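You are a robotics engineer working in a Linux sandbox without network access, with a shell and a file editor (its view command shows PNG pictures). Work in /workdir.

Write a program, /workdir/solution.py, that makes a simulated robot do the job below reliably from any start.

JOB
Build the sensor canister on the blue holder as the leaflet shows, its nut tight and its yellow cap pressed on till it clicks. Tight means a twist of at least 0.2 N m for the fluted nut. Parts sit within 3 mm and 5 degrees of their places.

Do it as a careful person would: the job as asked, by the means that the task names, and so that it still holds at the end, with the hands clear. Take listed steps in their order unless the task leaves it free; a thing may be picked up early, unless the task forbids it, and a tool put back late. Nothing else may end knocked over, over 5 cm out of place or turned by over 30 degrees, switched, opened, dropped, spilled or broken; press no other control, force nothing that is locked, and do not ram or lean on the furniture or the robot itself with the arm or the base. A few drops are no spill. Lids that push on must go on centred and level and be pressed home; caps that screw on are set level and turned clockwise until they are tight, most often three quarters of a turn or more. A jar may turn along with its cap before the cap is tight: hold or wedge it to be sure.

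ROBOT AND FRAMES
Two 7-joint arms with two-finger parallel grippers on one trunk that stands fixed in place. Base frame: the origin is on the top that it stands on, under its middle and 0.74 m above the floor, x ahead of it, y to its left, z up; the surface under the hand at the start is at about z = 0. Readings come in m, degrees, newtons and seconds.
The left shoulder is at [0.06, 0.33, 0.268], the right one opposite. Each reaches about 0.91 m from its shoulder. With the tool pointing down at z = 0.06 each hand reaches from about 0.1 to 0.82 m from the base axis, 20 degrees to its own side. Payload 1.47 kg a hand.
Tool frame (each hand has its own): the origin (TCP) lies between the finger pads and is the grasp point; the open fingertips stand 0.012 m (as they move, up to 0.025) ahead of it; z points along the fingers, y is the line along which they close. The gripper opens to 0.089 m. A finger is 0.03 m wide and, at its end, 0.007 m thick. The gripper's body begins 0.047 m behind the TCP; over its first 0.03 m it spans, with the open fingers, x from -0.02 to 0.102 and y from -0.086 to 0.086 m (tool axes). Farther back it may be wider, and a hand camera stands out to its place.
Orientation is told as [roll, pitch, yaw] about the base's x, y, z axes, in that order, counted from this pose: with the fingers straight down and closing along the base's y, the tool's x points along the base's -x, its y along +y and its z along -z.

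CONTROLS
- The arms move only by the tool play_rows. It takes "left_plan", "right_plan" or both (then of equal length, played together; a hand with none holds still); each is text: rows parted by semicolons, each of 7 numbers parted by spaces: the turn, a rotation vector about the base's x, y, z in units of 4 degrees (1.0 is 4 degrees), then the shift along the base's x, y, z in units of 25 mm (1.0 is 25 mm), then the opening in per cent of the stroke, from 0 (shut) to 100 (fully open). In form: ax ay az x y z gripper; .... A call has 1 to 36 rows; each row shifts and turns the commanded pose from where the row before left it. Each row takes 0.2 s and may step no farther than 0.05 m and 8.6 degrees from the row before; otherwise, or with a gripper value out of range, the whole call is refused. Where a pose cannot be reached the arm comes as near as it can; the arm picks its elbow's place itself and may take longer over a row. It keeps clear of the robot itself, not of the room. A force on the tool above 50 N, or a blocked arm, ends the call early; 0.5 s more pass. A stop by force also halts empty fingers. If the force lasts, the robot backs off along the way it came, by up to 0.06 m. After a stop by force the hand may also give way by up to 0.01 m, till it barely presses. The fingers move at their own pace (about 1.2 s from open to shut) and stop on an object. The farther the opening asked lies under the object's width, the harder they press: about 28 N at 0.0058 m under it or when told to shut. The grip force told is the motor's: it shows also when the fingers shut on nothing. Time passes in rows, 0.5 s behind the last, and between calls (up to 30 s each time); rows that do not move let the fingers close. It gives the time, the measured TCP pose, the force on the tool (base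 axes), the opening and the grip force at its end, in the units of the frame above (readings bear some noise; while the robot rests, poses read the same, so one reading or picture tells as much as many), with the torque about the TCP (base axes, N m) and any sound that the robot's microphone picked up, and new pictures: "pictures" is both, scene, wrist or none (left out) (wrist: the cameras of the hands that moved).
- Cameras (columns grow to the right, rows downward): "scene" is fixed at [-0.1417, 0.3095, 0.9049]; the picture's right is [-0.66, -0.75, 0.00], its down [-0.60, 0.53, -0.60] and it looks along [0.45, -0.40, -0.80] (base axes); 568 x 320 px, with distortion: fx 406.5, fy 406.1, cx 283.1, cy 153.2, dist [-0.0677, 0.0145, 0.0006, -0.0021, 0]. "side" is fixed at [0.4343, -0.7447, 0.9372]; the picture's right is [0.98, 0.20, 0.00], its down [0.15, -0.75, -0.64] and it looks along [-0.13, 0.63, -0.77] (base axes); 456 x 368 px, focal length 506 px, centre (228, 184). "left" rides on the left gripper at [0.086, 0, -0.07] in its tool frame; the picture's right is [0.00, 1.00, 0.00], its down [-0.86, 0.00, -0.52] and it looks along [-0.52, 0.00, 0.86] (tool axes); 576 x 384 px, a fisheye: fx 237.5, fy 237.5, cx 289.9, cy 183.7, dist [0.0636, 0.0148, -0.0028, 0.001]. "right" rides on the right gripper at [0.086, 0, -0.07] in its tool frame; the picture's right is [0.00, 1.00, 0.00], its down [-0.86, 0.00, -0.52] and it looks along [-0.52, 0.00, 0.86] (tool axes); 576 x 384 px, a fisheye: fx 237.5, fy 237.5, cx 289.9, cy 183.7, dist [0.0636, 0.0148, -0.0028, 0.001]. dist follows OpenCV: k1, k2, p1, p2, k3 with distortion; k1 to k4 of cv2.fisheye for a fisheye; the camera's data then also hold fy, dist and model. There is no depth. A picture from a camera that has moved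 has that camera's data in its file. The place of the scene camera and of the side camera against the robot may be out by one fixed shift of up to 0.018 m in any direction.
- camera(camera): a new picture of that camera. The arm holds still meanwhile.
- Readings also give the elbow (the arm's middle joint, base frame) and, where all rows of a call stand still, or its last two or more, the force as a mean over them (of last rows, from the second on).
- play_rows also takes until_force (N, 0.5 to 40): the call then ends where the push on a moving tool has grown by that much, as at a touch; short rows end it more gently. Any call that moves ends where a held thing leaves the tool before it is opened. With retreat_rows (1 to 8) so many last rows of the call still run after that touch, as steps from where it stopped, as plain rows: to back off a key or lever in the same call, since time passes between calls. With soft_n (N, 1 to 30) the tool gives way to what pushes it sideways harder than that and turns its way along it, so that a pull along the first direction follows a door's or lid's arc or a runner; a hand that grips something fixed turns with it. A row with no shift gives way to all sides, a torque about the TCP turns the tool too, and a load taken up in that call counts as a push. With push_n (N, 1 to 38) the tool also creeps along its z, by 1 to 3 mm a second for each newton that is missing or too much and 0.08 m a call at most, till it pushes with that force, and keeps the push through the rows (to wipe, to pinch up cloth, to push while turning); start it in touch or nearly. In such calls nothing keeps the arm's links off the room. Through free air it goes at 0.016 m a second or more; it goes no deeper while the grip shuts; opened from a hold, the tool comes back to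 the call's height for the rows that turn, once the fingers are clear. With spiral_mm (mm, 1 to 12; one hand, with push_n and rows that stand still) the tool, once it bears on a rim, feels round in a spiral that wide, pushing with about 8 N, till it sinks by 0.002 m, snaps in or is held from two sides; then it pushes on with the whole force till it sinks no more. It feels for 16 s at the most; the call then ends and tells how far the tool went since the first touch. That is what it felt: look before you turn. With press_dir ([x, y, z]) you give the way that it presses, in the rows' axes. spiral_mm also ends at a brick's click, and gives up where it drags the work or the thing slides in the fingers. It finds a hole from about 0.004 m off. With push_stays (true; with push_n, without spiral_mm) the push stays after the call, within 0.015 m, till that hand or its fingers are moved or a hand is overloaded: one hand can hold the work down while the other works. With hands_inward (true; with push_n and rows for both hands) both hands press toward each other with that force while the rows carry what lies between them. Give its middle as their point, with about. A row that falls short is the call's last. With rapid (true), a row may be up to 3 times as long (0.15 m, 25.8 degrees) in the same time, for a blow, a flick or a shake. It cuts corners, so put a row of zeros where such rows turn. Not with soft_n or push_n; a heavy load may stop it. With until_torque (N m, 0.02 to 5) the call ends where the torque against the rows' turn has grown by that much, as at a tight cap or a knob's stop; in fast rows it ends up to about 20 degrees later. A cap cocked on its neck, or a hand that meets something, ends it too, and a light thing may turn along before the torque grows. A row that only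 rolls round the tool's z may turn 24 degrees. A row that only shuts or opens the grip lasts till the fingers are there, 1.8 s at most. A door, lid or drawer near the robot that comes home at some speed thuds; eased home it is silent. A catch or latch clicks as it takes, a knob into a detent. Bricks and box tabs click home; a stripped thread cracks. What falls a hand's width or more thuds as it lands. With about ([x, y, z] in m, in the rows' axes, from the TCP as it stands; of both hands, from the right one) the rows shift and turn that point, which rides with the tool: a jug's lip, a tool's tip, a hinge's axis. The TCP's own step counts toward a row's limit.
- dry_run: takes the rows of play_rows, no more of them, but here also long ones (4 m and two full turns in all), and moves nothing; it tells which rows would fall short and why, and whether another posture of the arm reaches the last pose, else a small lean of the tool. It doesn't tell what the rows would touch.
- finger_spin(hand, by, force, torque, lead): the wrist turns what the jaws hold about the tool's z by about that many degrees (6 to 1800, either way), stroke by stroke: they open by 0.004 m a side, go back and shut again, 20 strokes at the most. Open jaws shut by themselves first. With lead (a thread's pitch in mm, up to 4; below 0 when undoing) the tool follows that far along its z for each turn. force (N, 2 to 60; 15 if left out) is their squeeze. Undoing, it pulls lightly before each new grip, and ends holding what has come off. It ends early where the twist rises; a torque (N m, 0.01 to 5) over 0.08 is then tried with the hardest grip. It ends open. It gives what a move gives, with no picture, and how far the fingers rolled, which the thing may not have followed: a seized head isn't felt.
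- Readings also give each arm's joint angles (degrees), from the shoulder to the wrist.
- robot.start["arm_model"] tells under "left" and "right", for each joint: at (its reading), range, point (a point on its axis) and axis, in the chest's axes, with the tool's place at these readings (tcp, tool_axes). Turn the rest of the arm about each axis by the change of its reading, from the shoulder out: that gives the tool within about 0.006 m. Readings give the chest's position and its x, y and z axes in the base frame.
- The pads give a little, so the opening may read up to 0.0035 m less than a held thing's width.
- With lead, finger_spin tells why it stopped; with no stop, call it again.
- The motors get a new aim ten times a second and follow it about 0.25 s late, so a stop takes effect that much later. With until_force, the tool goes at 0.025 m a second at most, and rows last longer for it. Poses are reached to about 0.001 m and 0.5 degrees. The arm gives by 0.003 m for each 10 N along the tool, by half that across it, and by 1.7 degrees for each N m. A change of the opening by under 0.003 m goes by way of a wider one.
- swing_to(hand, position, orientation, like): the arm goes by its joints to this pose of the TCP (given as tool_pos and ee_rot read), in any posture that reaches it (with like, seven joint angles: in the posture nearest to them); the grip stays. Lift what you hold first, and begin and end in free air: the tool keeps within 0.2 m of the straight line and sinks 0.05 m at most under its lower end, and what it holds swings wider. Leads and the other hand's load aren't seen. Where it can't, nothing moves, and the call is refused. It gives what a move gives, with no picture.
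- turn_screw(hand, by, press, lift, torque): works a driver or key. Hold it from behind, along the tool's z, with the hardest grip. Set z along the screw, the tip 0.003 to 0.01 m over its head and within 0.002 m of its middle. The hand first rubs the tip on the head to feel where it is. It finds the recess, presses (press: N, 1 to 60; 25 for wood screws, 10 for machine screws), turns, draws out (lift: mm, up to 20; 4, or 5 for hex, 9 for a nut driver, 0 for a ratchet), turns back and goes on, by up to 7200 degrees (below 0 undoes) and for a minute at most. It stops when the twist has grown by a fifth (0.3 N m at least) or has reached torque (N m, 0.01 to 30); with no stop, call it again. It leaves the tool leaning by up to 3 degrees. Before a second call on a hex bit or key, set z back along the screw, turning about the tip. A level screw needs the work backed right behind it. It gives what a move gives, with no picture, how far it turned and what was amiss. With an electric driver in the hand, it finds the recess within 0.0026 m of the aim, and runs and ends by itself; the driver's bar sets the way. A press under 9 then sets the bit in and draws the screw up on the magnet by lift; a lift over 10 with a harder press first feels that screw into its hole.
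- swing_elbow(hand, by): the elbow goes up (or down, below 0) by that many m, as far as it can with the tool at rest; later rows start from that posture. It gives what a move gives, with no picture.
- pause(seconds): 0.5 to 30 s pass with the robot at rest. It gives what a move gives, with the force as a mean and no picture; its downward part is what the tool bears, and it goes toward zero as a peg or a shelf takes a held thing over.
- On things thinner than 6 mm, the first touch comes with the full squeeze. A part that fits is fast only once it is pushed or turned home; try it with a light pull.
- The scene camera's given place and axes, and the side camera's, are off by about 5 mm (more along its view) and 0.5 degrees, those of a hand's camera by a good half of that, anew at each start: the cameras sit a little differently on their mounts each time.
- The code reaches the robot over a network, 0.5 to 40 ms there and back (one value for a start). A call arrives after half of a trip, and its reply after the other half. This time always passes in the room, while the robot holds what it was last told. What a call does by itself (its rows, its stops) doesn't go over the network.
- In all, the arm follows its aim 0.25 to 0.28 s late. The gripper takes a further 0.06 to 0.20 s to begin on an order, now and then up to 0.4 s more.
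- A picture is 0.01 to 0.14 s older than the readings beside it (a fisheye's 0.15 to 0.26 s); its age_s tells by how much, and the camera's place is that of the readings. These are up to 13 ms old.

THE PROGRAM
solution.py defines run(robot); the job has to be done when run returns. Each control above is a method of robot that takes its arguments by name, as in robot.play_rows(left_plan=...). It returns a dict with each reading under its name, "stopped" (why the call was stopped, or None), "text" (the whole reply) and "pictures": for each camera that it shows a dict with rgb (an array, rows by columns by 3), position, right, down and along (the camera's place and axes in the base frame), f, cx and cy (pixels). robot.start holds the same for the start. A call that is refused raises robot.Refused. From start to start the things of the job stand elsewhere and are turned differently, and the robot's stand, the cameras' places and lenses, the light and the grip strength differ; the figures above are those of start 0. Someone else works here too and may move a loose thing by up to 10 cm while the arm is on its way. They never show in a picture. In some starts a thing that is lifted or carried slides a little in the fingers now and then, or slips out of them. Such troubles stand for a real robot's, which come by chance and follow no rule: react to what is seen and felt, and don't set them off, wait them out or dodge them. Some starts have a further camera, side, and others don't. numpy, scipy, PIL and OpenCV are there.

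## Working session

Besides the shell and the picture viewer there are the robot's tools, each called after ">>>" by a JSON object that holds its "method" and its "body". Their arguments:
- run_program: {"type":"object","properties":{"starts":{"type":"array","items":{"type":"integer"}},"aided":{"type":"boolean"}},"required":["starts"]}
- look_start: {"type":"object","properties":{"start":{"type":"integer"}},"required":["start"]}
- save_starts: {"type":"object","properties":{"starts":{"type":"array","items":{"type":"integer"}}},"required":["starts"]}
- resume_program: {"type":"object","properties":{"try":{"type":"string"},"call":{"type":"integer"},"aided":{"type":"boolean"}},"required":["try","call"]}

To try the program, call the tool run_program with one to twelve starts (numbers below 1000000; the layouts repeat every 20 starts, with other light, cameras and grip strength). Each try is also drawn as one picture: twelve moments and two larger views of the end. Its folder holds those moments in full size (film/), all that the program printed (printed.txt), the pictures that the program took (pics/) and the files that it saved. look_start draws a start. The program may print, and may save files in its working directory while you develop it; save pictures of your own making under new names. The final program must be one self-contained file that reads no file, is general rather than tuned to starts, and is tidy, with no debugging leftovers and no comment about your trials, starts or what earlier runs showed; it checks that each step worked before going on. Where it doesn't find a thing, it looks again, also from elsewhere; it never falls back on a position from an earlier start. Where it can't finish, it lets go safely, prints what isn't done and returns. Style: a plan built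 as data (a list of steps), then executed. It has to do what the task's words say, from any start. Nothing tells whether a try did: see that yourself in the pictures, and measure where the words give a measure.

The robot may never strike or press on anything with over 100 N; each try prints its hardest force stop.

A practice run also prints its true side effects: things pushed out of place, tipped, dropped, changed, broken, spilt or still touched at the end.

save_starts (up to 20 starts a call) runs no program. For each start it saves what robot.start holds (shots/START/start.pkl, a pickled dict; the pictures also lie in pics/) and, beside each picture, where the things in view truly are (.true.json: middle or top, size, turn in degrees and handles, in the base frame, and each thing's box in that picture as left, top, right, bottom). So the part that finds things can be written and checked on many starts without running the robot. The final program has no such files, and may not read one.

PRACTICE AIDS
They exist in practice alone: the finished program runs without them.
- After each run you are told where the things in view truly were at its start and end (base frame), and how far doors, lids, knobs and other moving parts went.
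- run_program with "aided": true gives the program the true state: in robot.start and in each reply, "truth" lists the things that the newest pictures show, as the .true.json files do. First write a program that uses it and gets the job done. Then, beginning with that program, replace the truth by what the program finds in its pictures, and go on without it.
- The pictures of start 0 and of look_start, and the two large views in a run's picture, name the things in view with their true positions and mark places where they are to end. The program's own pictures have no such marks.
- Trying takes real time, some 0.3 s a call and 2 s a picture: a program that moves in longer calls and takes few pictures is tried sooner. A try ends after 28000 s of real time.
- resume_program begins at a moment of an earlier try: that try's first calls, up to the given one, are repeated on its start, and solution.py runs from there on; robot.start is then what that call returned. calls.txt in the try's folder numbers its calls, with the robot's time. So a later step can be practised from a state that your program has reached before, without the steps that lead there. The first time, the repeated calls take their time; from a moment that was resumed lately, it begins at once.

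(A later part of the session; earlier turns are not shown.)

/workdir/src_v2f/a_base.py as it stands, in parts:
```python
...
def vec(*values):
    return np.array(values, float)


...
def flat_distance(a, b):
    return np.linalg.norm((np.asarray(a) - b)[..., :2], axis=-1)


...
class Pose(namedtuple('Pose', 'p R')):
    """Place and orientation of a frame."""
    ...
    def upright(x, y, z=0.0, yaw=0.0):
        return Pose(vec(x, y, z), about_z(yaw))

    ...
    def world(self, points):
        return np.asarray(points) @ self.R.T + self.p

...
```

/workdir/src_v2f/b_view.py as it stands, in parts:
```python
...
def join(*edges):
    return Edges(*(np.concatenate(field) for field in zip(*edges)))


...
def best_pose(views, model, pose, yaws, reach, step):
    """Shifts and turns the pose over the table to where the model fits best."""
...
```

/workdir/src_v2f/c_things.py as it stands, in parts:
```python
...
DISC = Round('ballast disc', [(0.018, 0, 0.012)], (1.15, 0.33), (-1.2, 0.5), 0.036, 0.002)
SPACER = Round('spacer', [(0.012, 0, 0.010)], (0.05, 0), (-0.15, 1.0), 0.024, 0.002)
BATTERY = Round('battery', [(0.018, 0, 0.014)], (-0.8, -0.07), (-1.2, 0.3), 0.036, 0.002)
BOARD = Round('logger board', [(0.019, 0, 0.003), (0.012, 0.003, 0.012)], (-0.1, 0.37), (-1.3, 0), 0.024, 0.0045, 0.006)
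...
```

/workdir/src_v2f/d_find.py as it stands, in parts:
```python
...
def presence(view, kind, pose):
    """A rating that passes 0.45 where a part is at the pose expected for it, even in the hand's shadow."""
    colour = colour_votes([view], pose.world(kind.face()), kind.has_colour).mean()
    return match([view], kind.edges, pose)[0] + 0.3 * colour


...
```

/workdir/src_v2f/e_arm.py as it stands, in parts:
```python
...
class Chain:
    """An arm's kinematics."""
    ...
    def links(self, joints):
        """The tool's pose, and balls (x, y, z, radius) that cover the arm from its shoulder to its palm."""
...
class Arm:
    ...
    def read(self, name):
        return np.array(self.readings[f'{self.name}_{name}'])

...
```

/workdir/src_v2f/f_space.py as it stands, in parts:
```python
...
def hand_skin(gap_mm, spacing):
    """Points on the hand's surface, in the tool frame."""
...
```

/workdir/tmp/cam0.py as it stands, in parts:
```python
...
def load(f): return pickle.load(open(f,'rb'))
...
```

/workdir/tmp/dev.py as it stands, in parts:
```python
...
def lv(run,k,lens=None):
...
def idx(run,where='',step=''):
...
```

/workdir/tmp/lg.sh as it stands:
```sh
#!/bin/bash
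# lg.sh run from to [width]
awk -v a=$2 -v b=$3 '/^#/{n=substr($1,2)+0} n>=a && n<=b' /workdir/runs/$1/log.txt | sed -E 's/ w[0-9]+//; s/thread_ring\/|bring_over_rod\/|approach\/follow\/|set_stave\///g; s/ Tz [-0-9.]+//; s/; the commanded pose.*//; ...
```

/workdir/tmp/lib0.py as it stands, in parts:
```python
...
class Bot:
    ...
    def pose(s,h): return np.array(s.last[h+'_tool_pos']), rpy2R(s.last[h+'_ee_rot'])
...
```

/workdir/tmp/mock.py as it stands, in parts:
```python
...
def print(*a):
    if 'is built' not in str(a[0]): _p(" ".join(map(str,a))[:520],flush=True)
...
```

```bash
cd /workdir
cat > tmp/sec.sh <<'E'
#!/bin/bash
# sec.sh run 'step title' [width] [exclude regex]
awk -v s="$2" '/^==/{on=index($0,s)>0} on' /workdir/runs/$1/log.txt | grep -Ev "${4:-NOTHINGHERE}" | sed -E 's/ w[0-9]+//; s/ J [-0-9 ]+//; s/ err .* F / F /; s/; the commanded pose.*//; s/the force on the tool changed by as much as was asked/TOUCH/; s/truth-belief \(tool axes\)/T-B/' | cut -c1-${3:-200}
E
chmod +x tmp/sec.sh; cat runs/028_start40/printed.txt; tmp/sec.sh 028_start40 'stave 3' 210 'looks_at|look_round|approach'; tmp/sec.sh 028_start40 'tighten' 330
```

```text
set stave 3, pads outward: the stave is not seen in its place
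tighten the nut: the nut is not tight
sim 725 spirals ['tave', 'tave']
The canister is built.
== set stave 3, pads outward cpu 13
   GRASP stave right tilt -30 open 36 at 451.6 -310.0 54.0 lean 0
#132 t245.2 r fetch_stave/take p 451.7 -305.6 219.8 F -0.3 1.3 -0.5 Tz -0.01 gap 35.5
#133 t246.3 r fetch_stave/take/move p 451.1 -306.3 152.0 F -0.3 0.2 0.4 Tz 0.00 gap 35.5
#134 t247.0 r fetch_stave/take p 451.0 -306.3 151.9 F -0.2 -1.1 0.1 Tz -0.01 gap 35.5
#135 t249.7 r fetch_stave/take/feel p 450.8 -305.8 119.8 F -1.2 0.8 0.0 Tz 0.00 gap 35.5
#136 t251.1 r fetch_stave/take/shut_on/set_fingers p 450.8 -305.8 119.7 F -0.4 0.7 -0.8 Tz -0.02 gap 7.3
#141 t259.9 r confirm/move p 337.3 -73.0 243.2 F -0.1 -0.1 -0.1 Tz 0.01 gap 16.8
#142 t260.6 r confirm p 337.3 -73.0 243.2 F 0.2 0.3 0.0 Tz -0.04 gap 16.8
    presence confirm/seen_in 0.26
    presence confirm/seen_in 0.2
    presence confirm/seen_in 0.24
    presence confirm/seen_in 0.05
!! Trouble('the stave is not seen in its place')
== set stave 3, pads outward cpu 13
   GRASP stave right tilt -30 open 36 at 391.6 -200.0 54.0 lean 0
#152 t278.9 r fetch_stave/take p 391.3 -195.2 220.0 F 1.1 0.2 0.2 Tz -0.01 gap 35.7
#153 t280.0 r fetch_stave/take/move p 391.4 -195.4 152.1 F 0.6 0.3 0.1 Tz -0.01 gap 35.7
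#154 t280.7 r fetch_stave/take p 391.1 -195.2 152.2 F -0.7 0.1 -0.7 Tz -0.01 gap 35.7
#155 t283.4 r fetch_stave/take/feel p 392.1 -195.5 119.3 F 0.4 0.3 -0.1 Tz -0.01 gap 35.7
#156 t284.8 r fetch_stave/take/shut_on/set_fingers p 392.0 -195.5 119.2 F 0.4 0.9 0.5 Tz 0.00 gap 7.3
#159 t288.4 r  p 338.5 -73.4 289.6 F -0.5 0.5 0.1 Tz -0.02 gap 6.8
   held force stave T-B -0.8 0.0 -0.2 tilt 0 yaw -31.0 -120.9
   stave fit -0.01 -0.00 0.00
#160 t289.4 r move p 337.2 -73.5 243.5 F 0.2 0.9 -1.1 Tz 0.02 gap 7.3
#161 t293.9 r feel p 339.7 -69.7 160.8 F 0.4 -0.7 0.4 Tz 0.00 gap 6.6
#162 t298.0 r insert/lower/feel p 340.0 -69.3 133.1 F -0.6 -0.6 3.3 Tz 0.01 gap 7.2
#163 t299.4 r release/set_fingers p 340.0 -69.3 133.1 F 0.1 0.2 0.1 Tz -0.01 gap 12.0
#164 t300.7 r confirm/move p 340.0 -70.1 219.0 F 0.0 0.0 -0.5 Tz 0.03 gap 12.0
#165 t301.4 r confirm p 340.2 -69.9 219.0 F 1.0 0.0 -0.3 Tz -0.01 gap 12.0
    presence confirm/seen_in 0.79
== tighten the nut cpu 19
#274 t540.9 r tighten_nut/hand_over_rod/approach/swing p 357.2 -49.7 219.9 F 0.9 0.3 -0.6 Tz -0.01 gap 34.9
#275 t542.5 r tighten_nut/hand_over_rod/move p 356.9 -50.0 191.4 F 0.3 -0.3 0.1 Tz 0.01 gap 33.9
#276 t544.0 r tighten_nut/feel p 357.2 -50.0 167.5 F -0.1 0.9 -0.1 Tz 0.00 gap 33.9
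#277 t545.1 r tighten_nut/set_fingers p 357.1 -50.1 167.3 F -0.5 0.0 0.0 Tz 0.00 gap 26.1
#278 t549.2 r tighten_nut p 356.5 -51.2 166.3 F 0.1 0.3 -3.0 Tz 0.00 gap 26.1
#279 t551.1 r tighten_nut/set_fingers p 357.0 -50.7 167.1 F 0.5 1.1 -1.0 Tz 0.02 gap 33.7
#280 t554.4 r tighten_nut p 356.5 -49.8 167.8 F -0.3 0.5 0.0 Tz -0.02 gap 33.7
#281 t555.5 r tighten_nut/set_fingers p 356.9 -50.1 167.8 F 0.8 -0.3 0.7 Tz -0.02 gap 25.7
#282 t559.6 r tighten_nut p 356.7 -50.3 166.7 F 0.2 0.8 -1.7 Tz 0.01 gap 25.7
#283 t561.5 r tighten_nut/set_fingers p 356.8 -50.2 167.6 F -0.2 -0.3 0.0 Tz 0.00 gap 33.8
#284 t564.8 r tighten_nut p 356.8 -50.4 167.1 F -0.1 -0.3 -0.4 Tz 0.02 gap 33.8
#285 t565.9 r tighten_nut/set_fingers p 356.8 -50.4 167.1 F 0.6 0.8 0.7 Tz 0.00 gap 25.7
#286 t570.0 r tighten_nut p 356.4 -50.8 166.0 F 0.4 -0.6 -1.0 Tz 0.01 gap 25.7
#287 t571.7 r tighten_nut/set_fingers p 356.7 -50.4 166.7 F -0.3 -0.3 0.9 Tz -0.01 gap 33.6
#288 t575.0 r tighten_nut p 356.6 -50.1 166.2 F -0.4 0.0 0.3 Tz -0.01 gap 33.6
#289 t576.1 r tighten_nut/set_fingers p 356.6 -50.2 166.2 F -0.4 0.5 0.8 Tz 0.01 gap 26.1
#290 t579.4 r tighten_nut p 356.3 -50.4 165.1 F -0.3 0.7 -0.4 Tz 0.00 gap 26.1
#291 t580.9 r tighten_nut/set_fingers p 356.3 -50.4 167.1 F 0.2 0.8 0.6 Tz 0.03 gap 33.8
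#292 t584.2 r tighten_nut p 357.6 -50.1 167.5 F -0.2 0.0 -0.5 Tz -0.05 gap 33.8
#293 t585.3 r tighten_nut/set_fingers p 357.4 -50.1 167.5 F -0.9 0.3 1.5 Tz -0.03 gap 25.9
#294 t589.4 r tighten_nut p 355.8 -50.8 166.5 F 0.5 0.3 0.3 Tz -0.01 gap 25.9
#295 t591.5 r tighten_nut/set_fingers p 357.1 -50.2 167.2 F 0.7 -0.2 0.0 Tz 0.01 gap 34.1
#296 t594.9 r tighten_nut p 357.3 -50.2 167.6 F 0.1 0.5 0.5 Tz -0.01 gap 34.1
#297 t596.0 r tighten_nut/set_fingers p 356.8 -50.2 168.6 F 0.2 0.0 1.3 Tz 0.02 gap 25.4
#298 t599.3 r tighten_nut p 356.9 -50.3 167.4 F -0.2 0.7 0.4 Tz 0.00 gap 25.4
#299 t600.2 r tighten_nut/set_fingers p 356.9 -50.3 167.3 F -0.7 -0.2 -0.2 Tz 0.00 gap 33.1
#300 t603.5 r tighten_nut p 356.9 -50.4 166.9 F 0.2 -1.8 -0.7 Tz 0.00 gap 33.1
#301 t604.9 r tighten_nut/set_fingers p 356.7 -50.4 166.8 F 0.6 -0.1 -1.1 Tz -0.02 gap 26.2
#302 t607.7 r tighten_nut p 357.0 -50.2 166.1 F 1.7 -0.5 0.2 Tz -0.06 gap 26.2stopped in row 12 (right hand): the torque grew by the amount asked
#303 t608.6 r tighten_nut/set_fingers p 356.9 -50.2 166.1 F -0.4 -0.2 0.6 Tz 0.00 gap 34.0
#304 t609.3 r tighten_nut/move p 356.6 -50.6 167.6 F -0.5 0.3 -0.1 Tz -0.03 gap 34.0
#305 t611.8 r tighten_nut p 355.8 -49.9 166.1 F -0.8 -0.8 0.5 Tz 0.01 gap 34.0
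#306 t644.7 r tighten_nut/spin p 356.9 -50.0 165.6 F 0.7 0.6 0.6 Tz 0.02 gap 39.4fingers rolled: 360.0 strokes: 4
#307 t645.9 r tighten_nut/set_fingers p 356.9 -50.0 165.5 F 0.0 -0.1 -0.1 Tz -0.02 gap 37.7
!! Trouble('the nut is not tight')
#308 t647.0 r free_hands/move p 356.3 -50.7 220.0 F -0.3 0.3 0.2 Tz 0.00 gap 37.7
== tighten the nut cpu 20
#309 t650.8 r tighten_nut/hand_over_rod/approach/swing p 356.5 -49.9 220.2 F -0.3 0.2 0.9 Tz -0.06 gap 37.7
#310 t651.8 r tighten_nut/hand_over_rod/move p 356.9 -50.7 192.7 F -0.1 -0.5 0.1 Tz -0.01 gap 33.4
#311 t653.3 r tighten_nut/feel p 356.3 -49.7 166.8 F -0.2 0.3 -0.8 Tz 0.02 gap 33.4
#312 t654.4 r tighten_nut/set_fingers p 356.4 -49.9 167.2 F 0.4 -0.4 -0.5 Tz 0.03 gap 25.9
#313 t655.2 r tighten_nut p 356.6 -50.0 167.2 F 0.4 0.0 0.3 Tz -0.06 gap 25.9stopped in row 2 (right hand): the torque grew by the amount asked
#314 t656.3 r tighten_nut/set_fingers p 356.6 -50.0 167.2 F 0.2 -0.1 0.2 Tz 0.01 gap 33.1
#315 t657.0 r tighten_nut/move p 356.6 -50.0 167.2 F -0.1 -0.4 -0.1 Tz -0.01 gap 33.1
#316 t661.6 r tighten_nut p 356.9 -50.1 166.7 F -0.7 0.1 -0.1 Tz 0.00 gap 33.1
#317 t688.7 r tighten_nut/spin p 357.4 -49.9 166.1 F -0.1 0.4 -0.2 Tz 0.00 gap 39.3fingers rolled: 189.0 strokes: 4 stopped: it turns too hard, or the strokes slip, at about 0.28 N m
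#318 t690.0 r tighten_nut/set_fingers p 357.4 -49.9 166.1 F 0.0 0.1 1.3 Tz 0.01 gap 38.2
#319 t691.1 r tighten_nut/confirm/move p 357.5 -50.8 220.9 F 0.4 0.5 -0.9 Tz 0.01 gap 38.2
#320 t691.8 r tighten_nut/confirm p 357.5 -50.5 220.8 F -0.6 -0.1 0.2 Tz 0.01 gap 38.2
    presence tighten_nut/confirm/seen_in 0.74
```

```bash
cd /workdir; tmp/lg.sh 028_start40 136 151 220 | grep -v 'looks_at'; grep -n "FOUND\|STRAYS" runs/028_start40/log.txt | cut -c1-220; cat runs/028_start46/printed.txt; tmp/sec.sh 028_start46 'stave 4' 200 'looks_at|look_round|approach|presence' | head -12;  tmp/sec.sh 028_start46 'stave 6' 250 'looks_at|look_round|approach|presence|set_fingers' | head -40
```

```text
#136 t251.1 r fetch_stave/take/shut_on/set_fingers p 450.8 -305.8 119.7 err -0.8 0.0 0.5 | -0.0 0.1 0.1 F -0.4 0.7 -0.8 gap 7.3 J 16 2 1 136 -34 57 -50
#137 t254.1 l approach/make_way/swing p 293.6 465.7 300.3 err -0.4 0.6 0.3 | 0.2 -0.1 -0.1 F -0.4 0.4 0.5 gap 11.8 J -30 -42 0 140 0 81 -0
#138 t255.8 r approach/move p 451.1 -306.9 250.0 err -0.5 -1.1 0.0 | -0.0 0.1 0.1 F 0.2 0.2 0.2 gap 7.3 J 17 -10 2 126 -29 76 -61
#139 t259.2 r approach/swing/_call/release/set_fingers p 337.3 -73.0 243.2 err 0.1 0.0 -0.1 | 0.0 0.0 0.0 F 0.4 -0.6 -0.4 gap 16.8 J 57 -20 2 138 -33 65 -75
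#140 t259.2 r approach/swing p 337.3 -73.0 243.2 err -0.9 0.3 -0.5 | -0.1 -0.1 0.1 F 0.4 -0.6 -0.4 gap 16.8 J 57 -20 2 138 -33 65 -75
#141 t259.9 r confirm/move p 337.3 -73.0 243.2 err 0.1 0.0 -0.1 | 0.0 0.0 0.0 F -0.1 -0.1 -0.1 gap 16.8 J 57 -20 2 138 -33 65 -75
#142 t260.6 r confirm p 337.3 -73.0 243.2 err 0.1 0.0 -0.1 | 0.0 0.0 0.0 F 0.2 0.3 0.0 gap 16.8 J 57 -20 2 138 -33 65 -75
    presence confirm/seen_in 0.26
    presence confirm/seen_in 0.2
    presence confirm/seen_in 0.24
    presence confirm/seen_in 0.05
!! Trouble('the stave is not seen in its place')
== set stave 3, pads outward cpu 13
   GRASP stave right tilt -30 open 36 at 391.6 -200.0 54.0 lean 0
#150 t276.1 r fetch_stave/take/approach p 381.5 -58.6 239.9 err 0.1 -0.2 -0.1 | -0.2 -0.1 0.1 F -0.3 0.2 -0.6 gap 35.7 J 41 -10 -0 125 -0 64 20
#151 t278.1 r fetch_stave/take/approach/swing p 391.2 -195.5 219.9 err -0.4 0.3 -0.1 | -0.1 -0.0 0.1 F -0.6 -0.7 0.4 gap 35.7 J 40 -8 -3 128 -24 80 -44
274:   STRAYS stave reach 280 cpu 1 6
275:   FOUND stave  s 0.85 466.6 -88.4 3.6 lean 89.8 x 0.01 -0.00 1.00 z -0.70 -0.72 0.00 [('force stave', '0.4 0.4 0.4', 90, -44.0)]
276:   FOUND stave  s 0.85 466.6 -88.4 3.6 lean 89.8 x 0.01 -0.00 1.00 z -0.70 -0.72 0.00 [('force stave', '0.4 0.4 0.4', 90, -44.0)]
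288:   STRAYS stave reach 65 cpu 1 6
289:   FOUND stave  s 0.85 467.0 -88.3 3.3 lean 89.8 x -0.06 0.06 1.00 z -0.70 -0.72 0.00 [('force stave', '-0.0 0.3 0.7', 90, -44.0)]
290:   FOUND stave  s 0.85 467.0 -88.3 3.3 lean 89.8 x -0.06 0.06 1.00 z -0.70 -0.72 0.00 [('force stave', '-0.0 0.3 0.7', 90, -44.0)]
set stave 4, pads outward: the fingers missed the stave
set stave 6, pads outward: the stave lay where no hand could pinch it
set stave 6, pads outward: the stave lay where no hand could pinch it
sim 735 spirals ['tave', 'tave', 'tave']
The canister is built.
== set stave 4, pads outward cpu 13
   GRASP stave right tilt -30 open 36 at 391.4 -150.0 54.0 lean 0
#154 t305.8 r fetch_stave/take p 391.3 -154.1 220.1 F 0.3 -0.4 -1.3 Tz -0.05 gap 35.8
#155 t306.9 r fetch_stave/take/move p 390.3 -153.6 151.8 F 0.0 -0.8 -0.1 Tz 0.04 gap 35.8
#156 t307.7 r fetch_stave/take p 390.2 -153.7 152.0 F 0.0 0.3 0.4 Tz 0.02 gap 35.8
#157 t310.4 r fetch_stave/take/feel p 392.0 -153.6 119.7 F 0.5 0.2 0.5 Tz 0.00 gap 35.8
#158 t311.8 r fetch_stave/take/shut_on/set_fingers p 392.0 -153.6 119.6 F 0.5 -0.3 -0.8 Tz -0.02 gap 0.0
#159 t313.1 r fetch_stave/take/shut_on/set_fingers p 392.0 -153.6 119.6 F -0.9 -0.2 -0.5 Tz 0.01 gap 35.9
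!! Trouble('the fingers missed the stave')
#160 t314.6 r free_hands/move p 391.4 -155.2 219.8 F 1.2 -0.1 0.2 Tz -0.01 gap 35.9
== set stave 4, pads outward cpu 13
   GRASP stave right tilt -30 open 36 at 391.5 -205.0 54.0 lean 0
== set stave 6, pads outward cpu 14
   STRAYS stave reach 280 cpu 1 6
   FOUND stave  s 0.82 378.7 -100.7 3.8 lean 89.9 x 0.04 -0.03 -1.00 z -0.56 -0.83 0.00 [('force stave', '0.3 -0.3 0.2', 90, 146.0)]
   FOUND stave  s 0.82 378.7 -100.7 3.8 lean 89.9 x 0.04 -0.03 -1.00 z -0.56 -0.83 0.00 [('force stave', '0.3 -0.3 0.2', 90, 146.0)]
   STRAYS stave reach 65 cpu 1 6
   FOUND stave  s 0.83 378.7 -100.6 3.9 lean 89.6 x 0.08 -0.06 -0.99 z -0.56 -0.83 0.01 [('force stave', '0.3 -0.4 0.1', 90, 146.0)]
   FOUND stave  s 0.83 378.6 -100.6 3.9 lean 89.6 x 0.08 -0.06 -0.99 z -0.56 -0.83 0.01 [('force stave', '0.4 -0.4 0.1', 90, 146.0)]
#215 t412.6 r fetch_stave/shove_out/reach/move p 378.4 -99.7 55.4 F 0.5 0.4 0.8 Tz 0.00 gap 0.1
#216 t416.0 r fetch_stave/shove_out/feel p 378.8 -100.6 31.4 F 0.0 0.8 0.0 Tz -0.01 gap 0.1stopped in row 14 (right hand): TOUCH
#217 t417.7 r fetch_stave/shove_out/bear_down p 350.2 -109.1 31.5 F 0.5 1.4 3.2 Tz 0.05 gap 0.1
#218 t419.9 r fetch_stave/shove_out/move p 353.8 -107.2 218.8 F 0.5 0.3 -0.7 Tz 0.00 gap 0.1
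!! Trouble('the stave lay where no hand could pinch it')
== set stave 6, pads outward cpu 18
   STRAYS stave reach 280 cpu 1 6
   FOUND stave  s 0.82 368.2 -103.8 3.2 lean 89.8 x 0.06 -0.04 -1.00 z -0.56 -0.83 0.00 [('force stave', '-0.2 -0.2 0.8', 90, 146.0)]
   FOUND stave  s 0.82 368.2 -103.8 3.2 lean 89.8 x 0.06 -0.05 -1.00 z -0.56 -0.83 0.00 [('force stave', '-0.2 -0.2 0.8', 90, 146.0)]
   STRAYS stave reach 65 cpu 1 6
   FOUND stave  s 0.84 368.4 -103.8 3.3 lean 89.6 x 0.08 -0.06 -0.99 z -0.56 -0.83 0.01 [('force stave', '-0.4 -0.2 0.7', 90, 146.0)]
   FOUND stave  s 0.84 368.4 -103.8 3.3 lean 89.6 x 0.08 -0.06 -0.99 z -0.56 -0.83 0.01 [('force stave', '-0.4 -0.2 0.7', 90, 146.0)]
#240 t461.2 r fetch_stave/shove_out/reach/move p 365.7 -102.7 57.2 F -0.9 -0.4 -0.1 Tz -0.01 gap 0.0
#241 t464.6 r fetch_stave/shove_out/feel p 365.4 -102.0 35.3 F 0.0 -1.1 1.2 Tz -0.02 gap 0.0stopped in row 14 (right hand): TOUCH
#242 t466.4 r fetch_stave/shove_out/bear_down p 349.1 -127.1 35.4 F 1.3 1.8 4.4 Tz 0.02 gap 0.0
#243 t468.5 r fetch_stave/shove_out/move p 349.6 -125.5 218.8 F -0.5 0.5 -0.1 Tz 0.02 gap 0.0
!! Trouble('the stave lay where no hand could pinch it')
== set stave 6, pads outward cpu 21
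   STRAYS stave reach 280 cpu 1 6
   FOUND stave  s 0.82 363.1 -114.2 3.5 lean 89.9 x 0.08 -0.05 -1.00 z -0.56 -0.83 0.00 [('force stave', '-0.1 0.2 0.5', 90, 146.0)]
   FOUND stave  s 0.82 363.1 -114.2 3.5 lean 89.9 x 0.08 -0.05 -1.00 z -0.56 -0.83 0.00 [('force stave', '-0.1 0.2 0.5', 90, 146.0)]
   STRAYS stave reach 65 cpu 1 6
   FOUND stave  s 0.85 363.2 -114.0 3.5 lean 89.6 x 0.08 -0.06 -1.00 z -0.56 -0.83 0.01 [('force stave', '-0.2 -0.0 0.5', 90, 146.0)]
   FOUND stave  s 0.85 363.2 -114.0 3.5 lean 89.7 x 0.08 -0.06 -1.00 z -0.56 -0.83 0.01 [('force stave', '-0.2 0.0 0.5', 90, 146.0)]
   GRASP stave left tilt 0 open 29 at 363.2 -114.0 3.5 lean 90
#266 t510.8 l fetch_stave/take p 338.1 -151.7 220.0 F -1.3 0.5 0.3 Tz 0.01 gap 28.9
#267 t512.8 l fetch_stave/take/move p 338.6 -151.4 52.8 F 0.6 0.1 -0.7 Tz 0.04 gap 28.9
#268 t513.5 l fetch_stave/take p 338.7 -151.3 53.1 F -0.2 0.4 -0.3 Tz 0.02 gap 28.9
#269 t516.1 l fetch_stave/take/feel p 337.9 -150.3 26.4 F 0.1 -1.2 -0.5 Tz 0.00 gap 28.9
#275 t528.6 l fetch_stave/hand_over/move p 442.6 4.8 379.2 F 0.1 0.2 0.4 Tz 0.01 gap 21.3
#276 t530.0 r fetch_stave/hand_over/move p 408.0 -124.7 420.7 F 0.3 -0.1 -0.7 Tz -0.04 gap 29.9
#277 t533.7 r fetch_stave/hand_over/feel p 407.1 -99.0 405.1 F -0.5 -0.1 1.0 Tz -0.01 gap 29.9
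#280 t537.8 l fetch_stave/hand_over/move p 405.4 71.5 476.7 F -0.6 0.1 0.0 Tz 0.01 gap 31.4
```

```bash
cd /workdir; cat > tmp/q1.py <<'E'
exec(open('/workdir/tmp/dev.py').read())
run='028_start46'
for f in sorted(glob.glob(f'runs/{run}/v*.pkl')):
    k=int(f[-7:-4])
    if 110<k<165:
        v=lv(run,k); print(k,v.d['where'][-20:],v.d['step'][:12],[(tuple((np.array(t['centre'])*1000).round().astype(int).tolist()),t['tilt']) for t in v.T if 'stave' in t['name'] and t['centre'][1]<-0.09 and t['centre'][1]>-0.18])
E
python tmp/q1.py; tmp/lg.sh 028_start46 138 155 170
```

```text
116 confirm set stave 1, [((392, -150, 54), 0)]
119 fetch_stave/take set stave 2, [((392, -150, 54), 0)]
121 fetch_stave/take set stave 2, [((392, -150, 54), 0)]
126  set stave 2, [((392, -150, 54), 0)]
134 confirm set stave 2, [((392, -150, 54), 0)]
137 fetch_stave/take set stave 3, [((392, -150, 54), 0)]
139 fetch_stave/take set stave 3, [((392, -150, 54), 0)]
144  set stave 3, [((379, -101, 4), 90)]
150 confirm set stave 3, [((379, -101, 4), 90)]
154 fetch_stave/take set stave 4, [((379, -101, 4), 90)]
156 fetch_stave/take set stave 4, [((379, -101, 4), 90)]
162 fetch_stave/take set stave 4, [((379, -101, 4), 90)]
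164 fetch_stave/take set stave 4, [((379, -101, 4), 90)]
#138 t274.9 l fetch_stave/take/move p 450.7 -257.5 153.4 err -0.8 -1.7 0.5 | 0.1 0.0 -0.1 F 1.2 -0.2 0.4 gap 36.0 J 51 36 2 89 30 35 121
#139 t275.6 l fetch_stave/take p 450.9 -257.4 153.2 err -0.6 -1.6 0.3 | 0.1 0.0 -0.1 F 0.0 0.6 -0.6 gap 36.0 J 51 36 2 89 30 35 121
#140 t278.4 l fetch_stave/take/feel p 451.4 -256.3 119.5 err -0.1 -0.5 0.3 | 0.1 0.0 -0.1 F 0.2 1.3 -0.2 gap 36.0 J 51 38 3 90 31 31 119
#141 t279.7 l fetch_stave/take/shut_on/set_fingers p 451.3 -256.3 119.3 err -0.2 -0.5 0.1 | 0.1 0.0 -0.1 F -0.2 -0.4 -1.3 gap 6.8 J 51 38 3 90 31 31 119
#142 t281.3 l approach/move p 451.3 -255.3 220.8 err -0.2 0.5 0.8 | 0.1 0.0 -0.1 F 0.3 -0.3 0.3 gap 6.8 J 52 31 0 85 27 43 126
#143 t285.1 l approach/swing p 386.5 -4.2 242.7 err 0.4 0.4 -0.6 | -0.1 0.1 -0.1 F -0.4 0.1 -0.2 gap 7.2 J 52 18 4 91 -18 95 -34
#144 t285.8 l  p 386.5 -4.5 243.0 err 0.4 0.1 -0.3 | -0.1 0.1 -0.0 F -0.4 0.6 -0.6 gap 7.2 J 52 18 4 91 -18 95 -34
   held force stave T-B 0.4 0.5 0.6 tilt 1 yaw 89.0 -1.5
   stave fit -1.39 0.00 0.02
#145 t286.6 l move p 385.5 -5.4 243.0 err 0.5 -0.9 -0.3 | 0.1 0.3 -0.1 F -0.6 -0.3 0.0 gap 7.2 J 52 18 4 92 -19 95 -33
#146 t291.1 l feel p 381.1 -4.9 161.4 err 0.1 -0.5 0.1 | -0.2 -0.1 -0.0 F 0.3 -0.1 1.0 gap 7.2 J 52 21 4 101 -19 83 -29
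#147 t295.3 l insert/lower/feel p 380.9 -5.3 133.4 err -0.1 -0.9 3.1 | -0.1 0.0 0.0 F -1.4 0.9 4.7 gap 6.5 J 54 23 2 103 -19 79 -28
#148 t296.8 l release/set_fingers p 381.0 -5.2 133.5 err -0.0 -0.8 3.2 | -0.1 0.0 0.0 F 0.4 -0.7 -0.1 gap 11.8 J 54 23 2 103 -19 79 -28
#149 t298.2 l confirm/move p 380.7 -5.6 220.1 err -0.3 -1.2 0.1 | -0.2 -0.1 -0.0 F 0.0 -1.0 -0.4 gap 11.9 J 54 18 2 96 -18 91 -31
#150 t298.9 l confirm p 380.8 -5.7 219.8 err -0.2 -1.3 -0.2 | -0.1 0.0 0.0 F -0.2 1.2 0.0 gap 11.9 J 54 18 2 95 -18 91 -31
    presence confirm/seen_in 0.74
== set stave 4, pads outward cpu 13
   GRASP stave right tilt -30 open 36 at 391.4 -150.0 54.0 lean 0
#151 t300.5 r fetch_stave/take/approach p 354.6 -499.8 299.6 err 0.1 0.2 -0.4 | 0.1 0.3 0.1 F 0.9 0.9 -0.2 gap 35.8 J -29 -27 -1 131 -1 76 0
#152 t302.7 l fetch_stave/take/approach/make_way/swing p 465.8 438.6 300.4 err -0.2 -0.1 0.4 | -0.0 0.1 0.1 F -0.4 0.7 0.3 gap 11.9 J -15 -11 -0 117 -0 74 0
#153 t305.1 r fetch_stave/take/approach/swing p 391.3 -153.8 220.0 err -0.1 0.3 0.0 | 0.1 0.0 0.0 F 0.3 0.2 0.6 gap 35.8 J 13 -23 0 146 36 56 83
#154 t305.8 r fetch_stave/take p 391.3 -154.1 220.1 err -0.1 0.0 0.1 | 0.2 0.0 0.1 F 0.3 -0.4 -1.3 gap 35.8 J 13 -23 0 146 36 56 82
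#155 t306.9 r fetch_stave/take/move p 390.3 -153.6 151.8 err -1.1 0.5 -1.1 | 0.2 0.0 0.1 F 0.0 -0.8 -0.1 gap 35.8 J 15 -16 0 151 43 45 74
```

```bash
cd /workdir; cat > tmp/q2.py <<'E'
exec(open('/workdir/tmp/dev.py').read())
run='028_start46'
s=pickle.load(open('/workdir/shots/6/start.pkl','rb'))
chest=Pose(vec(*s['chest position']), np.transpose(s['chest axes']))
ch=Chain(s['arm_model']['left'],chest)
v=lv(run,144)
a=vec(52,31,0,85,27,43,126); b=vec(52,18,4,91,-18,95,-34)
for u in np.linspace(0,1,21):
    t,balls=ch.links(a+(b-a)*u); h=t@v.grip
    print('%.2f'%u,(t.p*1000).round(),'stave bottom',(h.p*1000).round(),'lean %.0f'%h.lean, 'min hand z',(t.world(hand_skin(8,0.01))[:,2].min()*1000).round())
print([(p.kind.name,(p.pose.p*1000).round()) for p in v.loose])
E
python tmp/q2.py; ls runs/028_start46/film; sed -n 140,146p runs/028_start46/calls.txt | cut -c1-300
```

```text
0.00 [ 452. -255.  219.] stave bottom [ 451. -259.  104.] lean 0 min hand z 190.0
0.05 [ 444. -248.  217.] stave bottom [ 450. -248.  102.] lean 4 min hand z 187.0
0.10 [ 435. -241.  214.] stave bottom [ 449. -237.  100.] lean 8 min hand z 184.0
0.15 [ 428. -232.  212.] stave bottom [ 449. -227.   99.] lean 12 min hand z 182.0
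0.20 [ 421. -222.  210.] stave bottom [ 448. -217.   98.] lean 15 min hand z 180.0
0.25 [ 414. -212.  208.] stave bottom [ 447. -208.   98.] lean 18 min hand z 179.0
0.30 [ 409. -202.  207.] stave bottom [ 446. -199.   98.] lean 21 min hand z 178.0
0.35 [ 404. -190.  206.] stave bottom [ 445. -190.   98.] lean 23 min hand z 178.0
0.40 [ 399. -178.  205.] stave bottom [ 443. -181.   99.] lean 24 min hand z 178.0
0.45 [ 395. -165.  205.] stave bottom [ 440. -171.   99.] lean 25 min hand z 178.0
0.50 [ 392. -152.  206.] stave bottom [ 437. -162.  100.] lean 25 min hand z 179.0
0.55 [ 389. -139.  207.] stave bottom [ 433. -151.  101.] lean 25 min hand z 180.0
0.60 [ 387. -125.  208.] stave bottom [ 429. -140.  102.] lean 24 min hand z 181.0
0.65 [ 385. -111.  210.] stave bottom [ 424. -127.  103.] lean 23 min hand z 183.0
0.70 [384. -97. 213.] stave bottom [ 418. -114.  105.] lean 21 min hand z 185.0
0.75 [383. -82. 217.] stave bottom [413. -99. 107.] lean 19 min hand z 188.0
0.80 [383. -68. 221.] stave bottom [407. -83. 110.] lean 16 min hand z 192.0
0.85 [383. -53. 226.] stave bottom [401. -66. 113.] lean 13 min hand z 197.0
0.90 [383. -38. 232.] stave bottom [395. -47. 118.] lean 9 min hand z 202.0
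0.95 [384. -24. 239.] stave bottom [390. -28. 124.] lean 5 min hand z 209.0
1.00 [384.  -9. 246.] stave bottom [384.  -7. 131.] lean 1 min hand z 217.0
[('nut', array([229., -82.,   0.])), ('cap', array([ 460., -317.,    0.])), ('lid', array([147.,   1.,   0.])), ('stave', array([ 392., -260.,    4.])), ('stave', array([ 391., -205.,    4.])), ('stave', array([ 391., -150.,    4.])), ('stave', array([ 452., -260.,    4.]))]
00_0s.png
01_26s.png
02_62s.png
03_86s.png
04_128s.png
05_166s.png
06_247s.png
07_307s.png
08_425s.png
09_524s.png
10_682s.png
11_735s.png
140 278.4 s play_rows
141 279.7 s play_rows
142 281.3 s play_rows
143 285.1 s swing_to
144 285.8 s play_rows
145 286.6 s play_rows
146 291.1 s play_rows
```

```bash
cd /workdir; cat src/b_view.py | sed -n 60,199p; sed -n 1,120p src/c_things.py
```

```text
    def unmasked(self):
        """The same view with the hand not masked."""
        twin = copy(self)
        twin.open = self.field.copy()
        return twin

    def without(self, blocks):
        """The same view with these convex blocks masked."""
        twin = copy(self)
        twin.open = self.open.copy()
        for points in blocks:
            twin.hide(points, 2)
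        return twin

    def hide(self, points, margin=3):
        """Masks what the convex hull of these points covers."""
        hull = cv2.convexHull(self.project(points).reshape(-1, 2).round().astype(np.int32))
        cv2.fillConvexPoly(self.open, hull, 0)
        cv2.polylines(self.open, [hull], True, 0, 2 * margin)

    def shows(self, points):
        return sample(self.open, self.project(points), cv2.INTER_NEAREST) > 0

    def colours(self, points):
        """Logarithms of red, green and blue."""
        return np.log(sample(self.image, self.project(points)) + 1e-3)

    def edges_in_picture(self, points, tangents):
        """Pixel places of edge points, and normals that point to the right of the edges' run."""
        uv = self.project(points)
        run = unit(self.project(points + 1e-4 * tangents) - uv)
        return uv, np.stack([-run[..., 1], run[..., 0]], -1)

    def contrast(self, uv, normals):
        """The colour step across edges, and the brightness there."""
        a, b = sample(self.image, uv + 0.75 * normals), sample(self.image, uv - 0.75 * normals)
        return np.sqrt(((a - b) ** 2).mean(-1)), (a + b).mean(-1) / 2 + 0.02


# ---------------------------------------------------------------- fitting edge models

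Edges = namedtuple('Edges', 'points tangents weights')


def join(*edges):
    return Edges(*(np.concatenate(field) for field in zip(*edges)))


def line(a, b, count, weight=1.0):
    a, b = np.asarray(a, float), np.asarray(b, float)
    return Edges(np.linspace(a, b, count), np.tile(unit(b - a), (count, 1)), np.full(count, weight))


def circle(radius, z, count=36, weight=1.0):
    a = np.arange(count) * 2 * np.pi / count
    c, s, zero = np.cos(a), np.sin(a), np.zeros(count)
    return Edges(np.c_[radius * c, radius * s, zero + z], np.c_[-s, c, zero], zero + weight)


def moved(edges, pose):
    return Edges(pose.world(edges.points), edges.tangents @ pose.R.T, edges.weights)


def edge_support(view, edges, shifts=np.zeros((1, 3)), faint=0.05):
    """For each shift of the model: the weight of edges that the picture bears out, and of those in view."""
    uv, normals = view.edges_in_picture(edges.points + shifts[:, None], edges.tangents)
    across, level = view.contrast(uv, normals)
    along, _ = view.contrast(uv, normals[..., ::-1] * (1, -1))
    weights = edges.weights * sample(view.open, uv, cv2.INTER_NEAREST)
    borne = (across ** 2 - along ** 2) / (across ** 2 + along ** 2 + (faint * level) ** 2)
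    return (borne * weights).sum(1), weights.sum(1)


def match(views, model, pose, shifts=np.zeros((1, 3))):
    """Share (up to 1) of the model's edges found at the pose, for each shift of it."""
    borne, seen = sum(np.array(edge_support(v, model(pose, v.camera.p), shifts)) for v in views)
    return borne / (seen + 5)


def evidence(views, model, pose):
    """The weight of the model's edges that are found less that of the missing ones: to tell models apart."""
    borne, seen = sum(np.array(edge_support(v, model(pose, v.camera.p))) for v in views)
    return float(borne[0] - 0.4 * seen[0])


def best_shift(views, model, pose, reach, step, heights=(0.0,)):
    steps = np.arange(-reach, reach + step / 2, step)
    shifts = grid(steps, steps, heights).reshape(-1, 3)
    scores = match(views, model, pose, shifts)
    return pose.shifted(shifts[scores.argmax()]), scores.max()


def nearest_edges(view, edges, reach):
    """The strongest colour step within reach (pixels) of each edge point: place, normal, weight."""
    uv, normals = view.edges_in_picture(edges.points, edges.tangents)
    offsets = np.arange(-reach - 0.5, reach + 0.51, 0.5)
    strength, level = view.contrast(uv[:, None] + offsets[:, None] * normals[:, None], normals[:, None])
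    peak = (strength[:, 1:-1] >= strength[:, :-2]) & (strength[:, 1:-1] >= strength[:, 2:])
    rating = peak * np.sqrt(strength[:, 1:-1]) * np.exp(-0.5 * (offsets[1:-1] / reach) ** 2)
    rows, best = np.arange(len(uv)), rating.argmax(1) + 1
    before, top, after = (strength[rows, best + k] for k in (-1, 0, 1))
    offset = offsets[best] + 0.25 * np.clip((before - after) / (before - 2 * top + after - 1e-9), -2, 2)
    weights = edges.weights * (rating.max(1) > 0) * top ** 2 / (top ** 2 + (0.06 * level[rows, best]) ** 2)
    return uv + offset[:, None] * normals, normals, weights * sample(view.open, uv, cv2.INTER_NEAREST)


def fit_edges(views, model, pose_of, spread, reaches=(2.5, 1.5)):
    """Adjusts the parameters of pose_of, from zero, until the model's edges lie on those of the pictures."""
    x = np.zeros(len(spread))
    for reach in reaches:
        pose = pose_of(x)
        shapes = [model(pose, v.camera.p) for v in views]
        found = [nearest_edges(v, e, reach) for v, e in zip(views, shapes)]
        points = [pose.local(e.points) for e in shapes]

        def misses(y):
            at = pose_of(y)
            return np.concatenate([((v.project(at.world(p)) - uv) * normals).sum(1) * weights
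                                   for v, p, (uv, normals, weights) in zip(views, points, found)]
                                  + [0.3 * y / spread])

        x = least_squares(misses, x, loss='cauchy', f_scale=0.4, x_scale=spread, max_nfev=15).x
    return x


def best_pose(views, model, pose, yaws, reach, step):
    """Shifts and turns the pose over the table to where the model fits best."""
    pose, _ = max((best_shift(views, model, pose.turned(UP * yaw, pose.p), reach, step) for yaw in yaws),
                  key=lambda trial: trial[1])

    def pose_of(x):
        return pose.turned(UP * x[2], pose.p).shifted(vec(x[0], x[1], 0) * MM)
    return pose_of(fit_edges(views, model, pose_of, vec(5, 5, 5)))


def fit_freely(views, model, pose, pivot, height_mm, lean):
    """Refines all six freedoms of the pose, whose height and lean are known to about so much."""
    def pose_of(x):
        return pose.turned(x[3:], pivot).shifted(x[:3] * MM)
    return pose_of(fit_edges(views, model, pose_of, vec(5, 5, height_mm, lean, lean, 10), (4, 2.5, 1.5)))


# ---------------------------------------------------------------- what things look like

BEVEL = 0.0008
HOLDER_HALF = vec(0.040, 0.045)
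HOLDER_TOP = 0.0138


def block(low, high):
    return box_corners(np.array([[low, high]], float))[0]


def drum(radius, bottom, top):
    return np.vstack([circle(radius, z, 24).points for z in (bottom, top)])


def holder_edges(pose, eye):
    """The holder's outline: top edges on the far sides, bottom edges on the near ones."""
    x, y = HOLDER_HALF
    sides = [((x, -0.033), (x, 0.033), 20), ((0.030, y), (0.016, y), 6), ((-0.016, y), (-0.030, y), 6)]
    local_eye, edges = pose.local(eye), []
    for sign in (1, -1):
        for a, b, count in sides:
            a, b = sign * vec(*a), sign * vec(*b)
            near = (local_eye[:2] - a) @ vec(b[1] - a[1], a[0] - b[0]) > 0
            z = BEVEL if near else HOLDER_TOP
            edges.append(line([*a, z], [*b, z], count, 0.4 if near else 1.0))
    return moved(join(*edges), pose)


def drum_edges(radius, bottom, top, eye):
    """Edges of a cylinder along z as seen from eye: its outline, and the near rim where that stands apart."""
    rim = circle(radius - BEVEL / 4, 0, 36 if radius > 0.005 else 12)
    sight = eye - rim.points - UP * (bottom + top) / 2
    side_pixels = 237 * (top - bottom) * (sight * rim.points)[:, :2].sum(1) / radius / (sight ** 2).sum(1)
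    near, apart, edges = side_pixels > 0, side_pixels > 4, []
    for z, inward in ((bottom, 1), (top, -1)):
        if (z - eye[2]) * inward > 0:
            edges.append(Edges(rim.points + UP * z, rim.tangents, np.where(near, 0.7 * apart, 1.0)))
        else:
            edges.append(Edges(rim.points + UP * (z + inward * BEVEL), rim.tangents, near * (0.15 + 0.35 * apart)))
    if side_pixels.max() > 8:
        opening = np.degrees(np.arccos(radius / np.hypot(*eye[:2])))
        for angle in bearing(eye) + vec(-opening, opening):
            foot = about_z(angle) @ vec(radius, 0, 0)
            edges.append(line(foot + UP * (bottom + 0.002), foot + UP * (top - 0.002), 2 + int((top - bottom) / 0.006)))
    return join(*edges)


def in_sight(edges, eye, drums):
    """Those edges that none of the drums hides from eye."""
    rays = edges.points[:, None] + unit(eye - edges.points)[:, None] * np.geomspace(0.0015, 0.06, 14)[:, None]
    radial, z, seen = np.hypot(rays[..., 0], rays[..., 1]), rays[..., 2], edges.weights > 0
    for radius, bottom, top in drums:
        seen &= ~((radial < radius - BEVEL) & (z > bottom + BEVEL / 2) & (z < top - BEVEL / 2)).any(1)
    return Edges(*(field[seen] for field in edges))


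class Round(namedtuple('Round', 'name drums tint brightness width pinch under', defaults=[None])):
    """A round part: its drums (radius, bottom, top) from below, its tint (warm, green), its range of brightness
    against the table's, and its width at the height where the fingertips pinch it. If its ends differ,
    fingertips that come from its underside pinch it up to under."""

    @property
    def body(self):
        return max(self.drums)

    @property
    def radius(self):
        return self.body[0]

    @property
    def height(self):
        return self.drums[-1][2]

    @property
    def middle(self):
        return UP * np.mean(self.body[1:])

    def has_colour(self, c):
        warm, green = c[..., 0] - c[..., 2], c[..., 1] - (c[..., 0] + c[..., 2]) / 2
        slack = 0.13 + 0.35 * np.hypot(*self.tint)
        low, high = self.brightness
        return ((np.hypot(warm - self.tint[0], 1.6 * (green - self.tint[1])) < slack)
                & (low < c.mean(-1)) & (c.mean(-1) < high))

    def upside_down(self):
        """The part as the fingers find it when it stands on its head."""
        radius, bottom, _ = self.body
        drums = [(radius, 0, self.height - bottom)]
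        return self._replace(drums=drums, width=2 * radius, pinch=self.height - self.under)

    def marks(self, eye):
        """Edges on the end that faces eye."""
        if eye[2] > 0:
            return circle(BORE, self.height, 16, float(self is not CAP))
        return join(circle(BORE, 0, 16), circle(self.radius - 0.0025, 0, 36, float(self is LID)))

    def edges(self, pose, eye):
        eye = pose.local(eye)
        edges = join(self.marks(eye), *(drum_edges(*size, eye) for size in self.drums))
        return moved(in_sight(edges, eye, self.drums), pose)

    def blocks(self):
        return [drum(*size) for size in self.drums]

    def face(self):
        """Points at which the part shows its colour."""
        radius, _, top = self.drums[-1]
        return circle((radius + BORE) / 2, top, 16).points

    def rests(self):
        """Orientations in which the part may come to rest."""
        ends = (0, 180) if self.under else (0,)
        return ([leaning(0, lean) for lean in ends] + [leaning(yaw, 90) for yaw in range(0, 180 * len(ends), 12)]
                + [leaning(yaw, lean + 20) for lean in ends for yaw in range(0, 360, 30)])


class Foot(Round):
```

```bash
cd /workdir; cat > tmp/q3.py <<'E'
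exec(open('/workdir/tmp/dev.py').read())
SEQ=[(DISC,0.034),(DISC,0.046),(SPACER,0.058),(BATTERY,0.068),(BOARD,0.082)]
TIT=['first ballast','second ballast','the spacer','the battery','the logger']
def pres(v,kind,pose):
    pose=best_pose([v],kind.edges,pose,[0],0.001,0.0005); return presence(v,kind,pose),pose
def pres0(v,kind,pose): return presence(v,kind,pose)
rows=[]
for run in sorted(os.listdir('runs')):
    if run[:3] not in ('027','028'): continue
    out=[]
    for i,t in enumerate(TIT):
        ks=idx(run,'confirm',t)
        if not ks or (run=='028_start48' and i>0): continue
        v=lv(run,ks[-1]); rod=v.built[0].pose.p[:2]
        P=lambda j:(SEQ[j][0],Pose.upright(*rod,SEQ[j][1]))
        a=pres(v,*P(i)); s='%.2f'%a[0]
        if i+1<len(SEQ): b=pres(v,*P(i+1)); s+='/n%.2f(%.1f)'%(b[0],1000*flat_distance(b[1].p,P(i+1)[1].p)) if i==0 else '/n%.2f'%b[0]
        if i==1: b=pres(v,*P(0)); s+='/p%.2f(%.1f)'%(b[0],1000*flat_distance(b[1].p,P(0)[1].p))
        if i<2: s+=' [%.2f %.2f]'%(pres0(v,*P(0)),pres0(v,*P(1)))
        out.append(s)
    print(run[-7:],' | '.join(out))
E
python tmp/q3.py
```

```text
start41 0.70/n0.54(2.5) [0.70 0.36] | 0.62/n0.27/p0.61(3.8) [0.37 0.59] | 0.78/n0.13 | 0.65/n0.21 | 0.53
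start42 0.74/n0.41(1.4) [0.74 0.40] | 0.62/n0.24/p0.25(1.3) [0.28 0.61] | 0.77/n0.32 | 0.54/n0.17 | 0.54
start43 0.69/n0.40(1.1) [0.67 0.34] | 0.81/n0.21/p0.75(5.0) [0.33 0.78] | 0.65/n0.19 | 0.67/n0.25 | 0.65
start44 0.66/n0.34(1.8) [0.66 0.31] | 0.66/n0.16/p0.60(2.4) [0.58 0.65] | 0.79/n0.29 | 0.62/n0.18 | 0.62
start45 0.72/n0.35(0.1) [0.73 0.36] | 0.74/n0.21/p0.64(5.1) [0.26 0.67] | 0.70/n0.30 | 0.67/n0.17 | 0.56
start47 0.79/n0.40(1.8) [0.72 0.43] | 0.70/n0.19/p0.67(5.2) [0.34 0.69] | 0.84/n0.30 | 0.68/n0.26 | 0.58
start49 0.68/n0.37(0.7) [0.67 0.37] | 0.61/n0.24/p0.64(4.5) [0.30 0.60] | 0.81/n0.23 | 0.64/n0.28 | 0.61
start50 0.65/n0.36(1.9) [0.64 0.30] | 0.62/n0.24/p0.62(4.9) [0.27 0.63] | 0.73/n0.07 | 0.67/n0.24 | 0.62
start53 0.71/n0.55(0.4) [0.70 0.57] | 0.65/n0.22/p0.63(5.2) [0.30 0.67] | 0.79/n0.44 | 0.61/n0.23 | 0.59
start58 0.75/n0.42(2.3) [0.75 0.29] | 0.68/n0.17/p0.32(0.7) [0.29 0.66] | 0.78/n0.23 | 0.63/n0.23 | 0.53
start40 0.66/n0.38(1.7) [0.68 0.36] | 0.64/n0.24/p0.67(4.6) [0.34 0.61] | 0.64/n0.15 | 0.64/n0.19 | 0.66
start46 0.67/n0.49(2.3) [0.66 0.39] | 0.68/n0.27/p0.65(3.8) [0.30 0.69] | 0.83/n0.20 | 0.66/n0.14 | 0.60
start48 0.71/n0.52(1.7) [0.70 0.39]
start51 0.69/n0.48(1.9) [0.71 0.49] | 0.75/n0.14/p0.28(1.1) [0.25 0.64] | 0.63/n0.10 | 0.68/n0.23 | 0.55
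start52 0.74/n0.44(1.8) [0.70 0.26] | 0.70/n0.19/p0.36(1.6) [0.27 0.70] | 0.79/n0.34 | 0.67/n0.16 | 0.64
start54 0.71/n0.29(0.9) [0.66 0.31] | 0.63/n0.23/p0.64(4.9) [0.31 0.63] | 0.80/n0.23 | 0.70/n0.19 | 0.62
start55 0.70/n0.39(1.1) [0.72 0.35] | 0.71/n0.04/p0.70(4.6) [0.37 0.70] | 0.79/n0.19 | 0.71/n0.24 | 0.64
start56 0.75/n0.45(2.4) [0.76 0.33] | 0.65/n0.26/p0.63(4.6) [0.38 0.65] | 0.80/n0.27 | 0.65/n0.26 | 0.58
start57 0.72/n0.29(1.7) [0.69 0.34] | 0.73/n0.18/p0.69(5.4) [0.23 0.71] | 0.76/n0.19 | 0.69/n0.25 | 0.53
start59 0.68/n0.50(1.5) [0.68 0.38] | 0.62/n0.23/p0.62(3.8) [0.30 0.60] | 0.80/n0.26 | 0.68/n0.11 | 0.61
```

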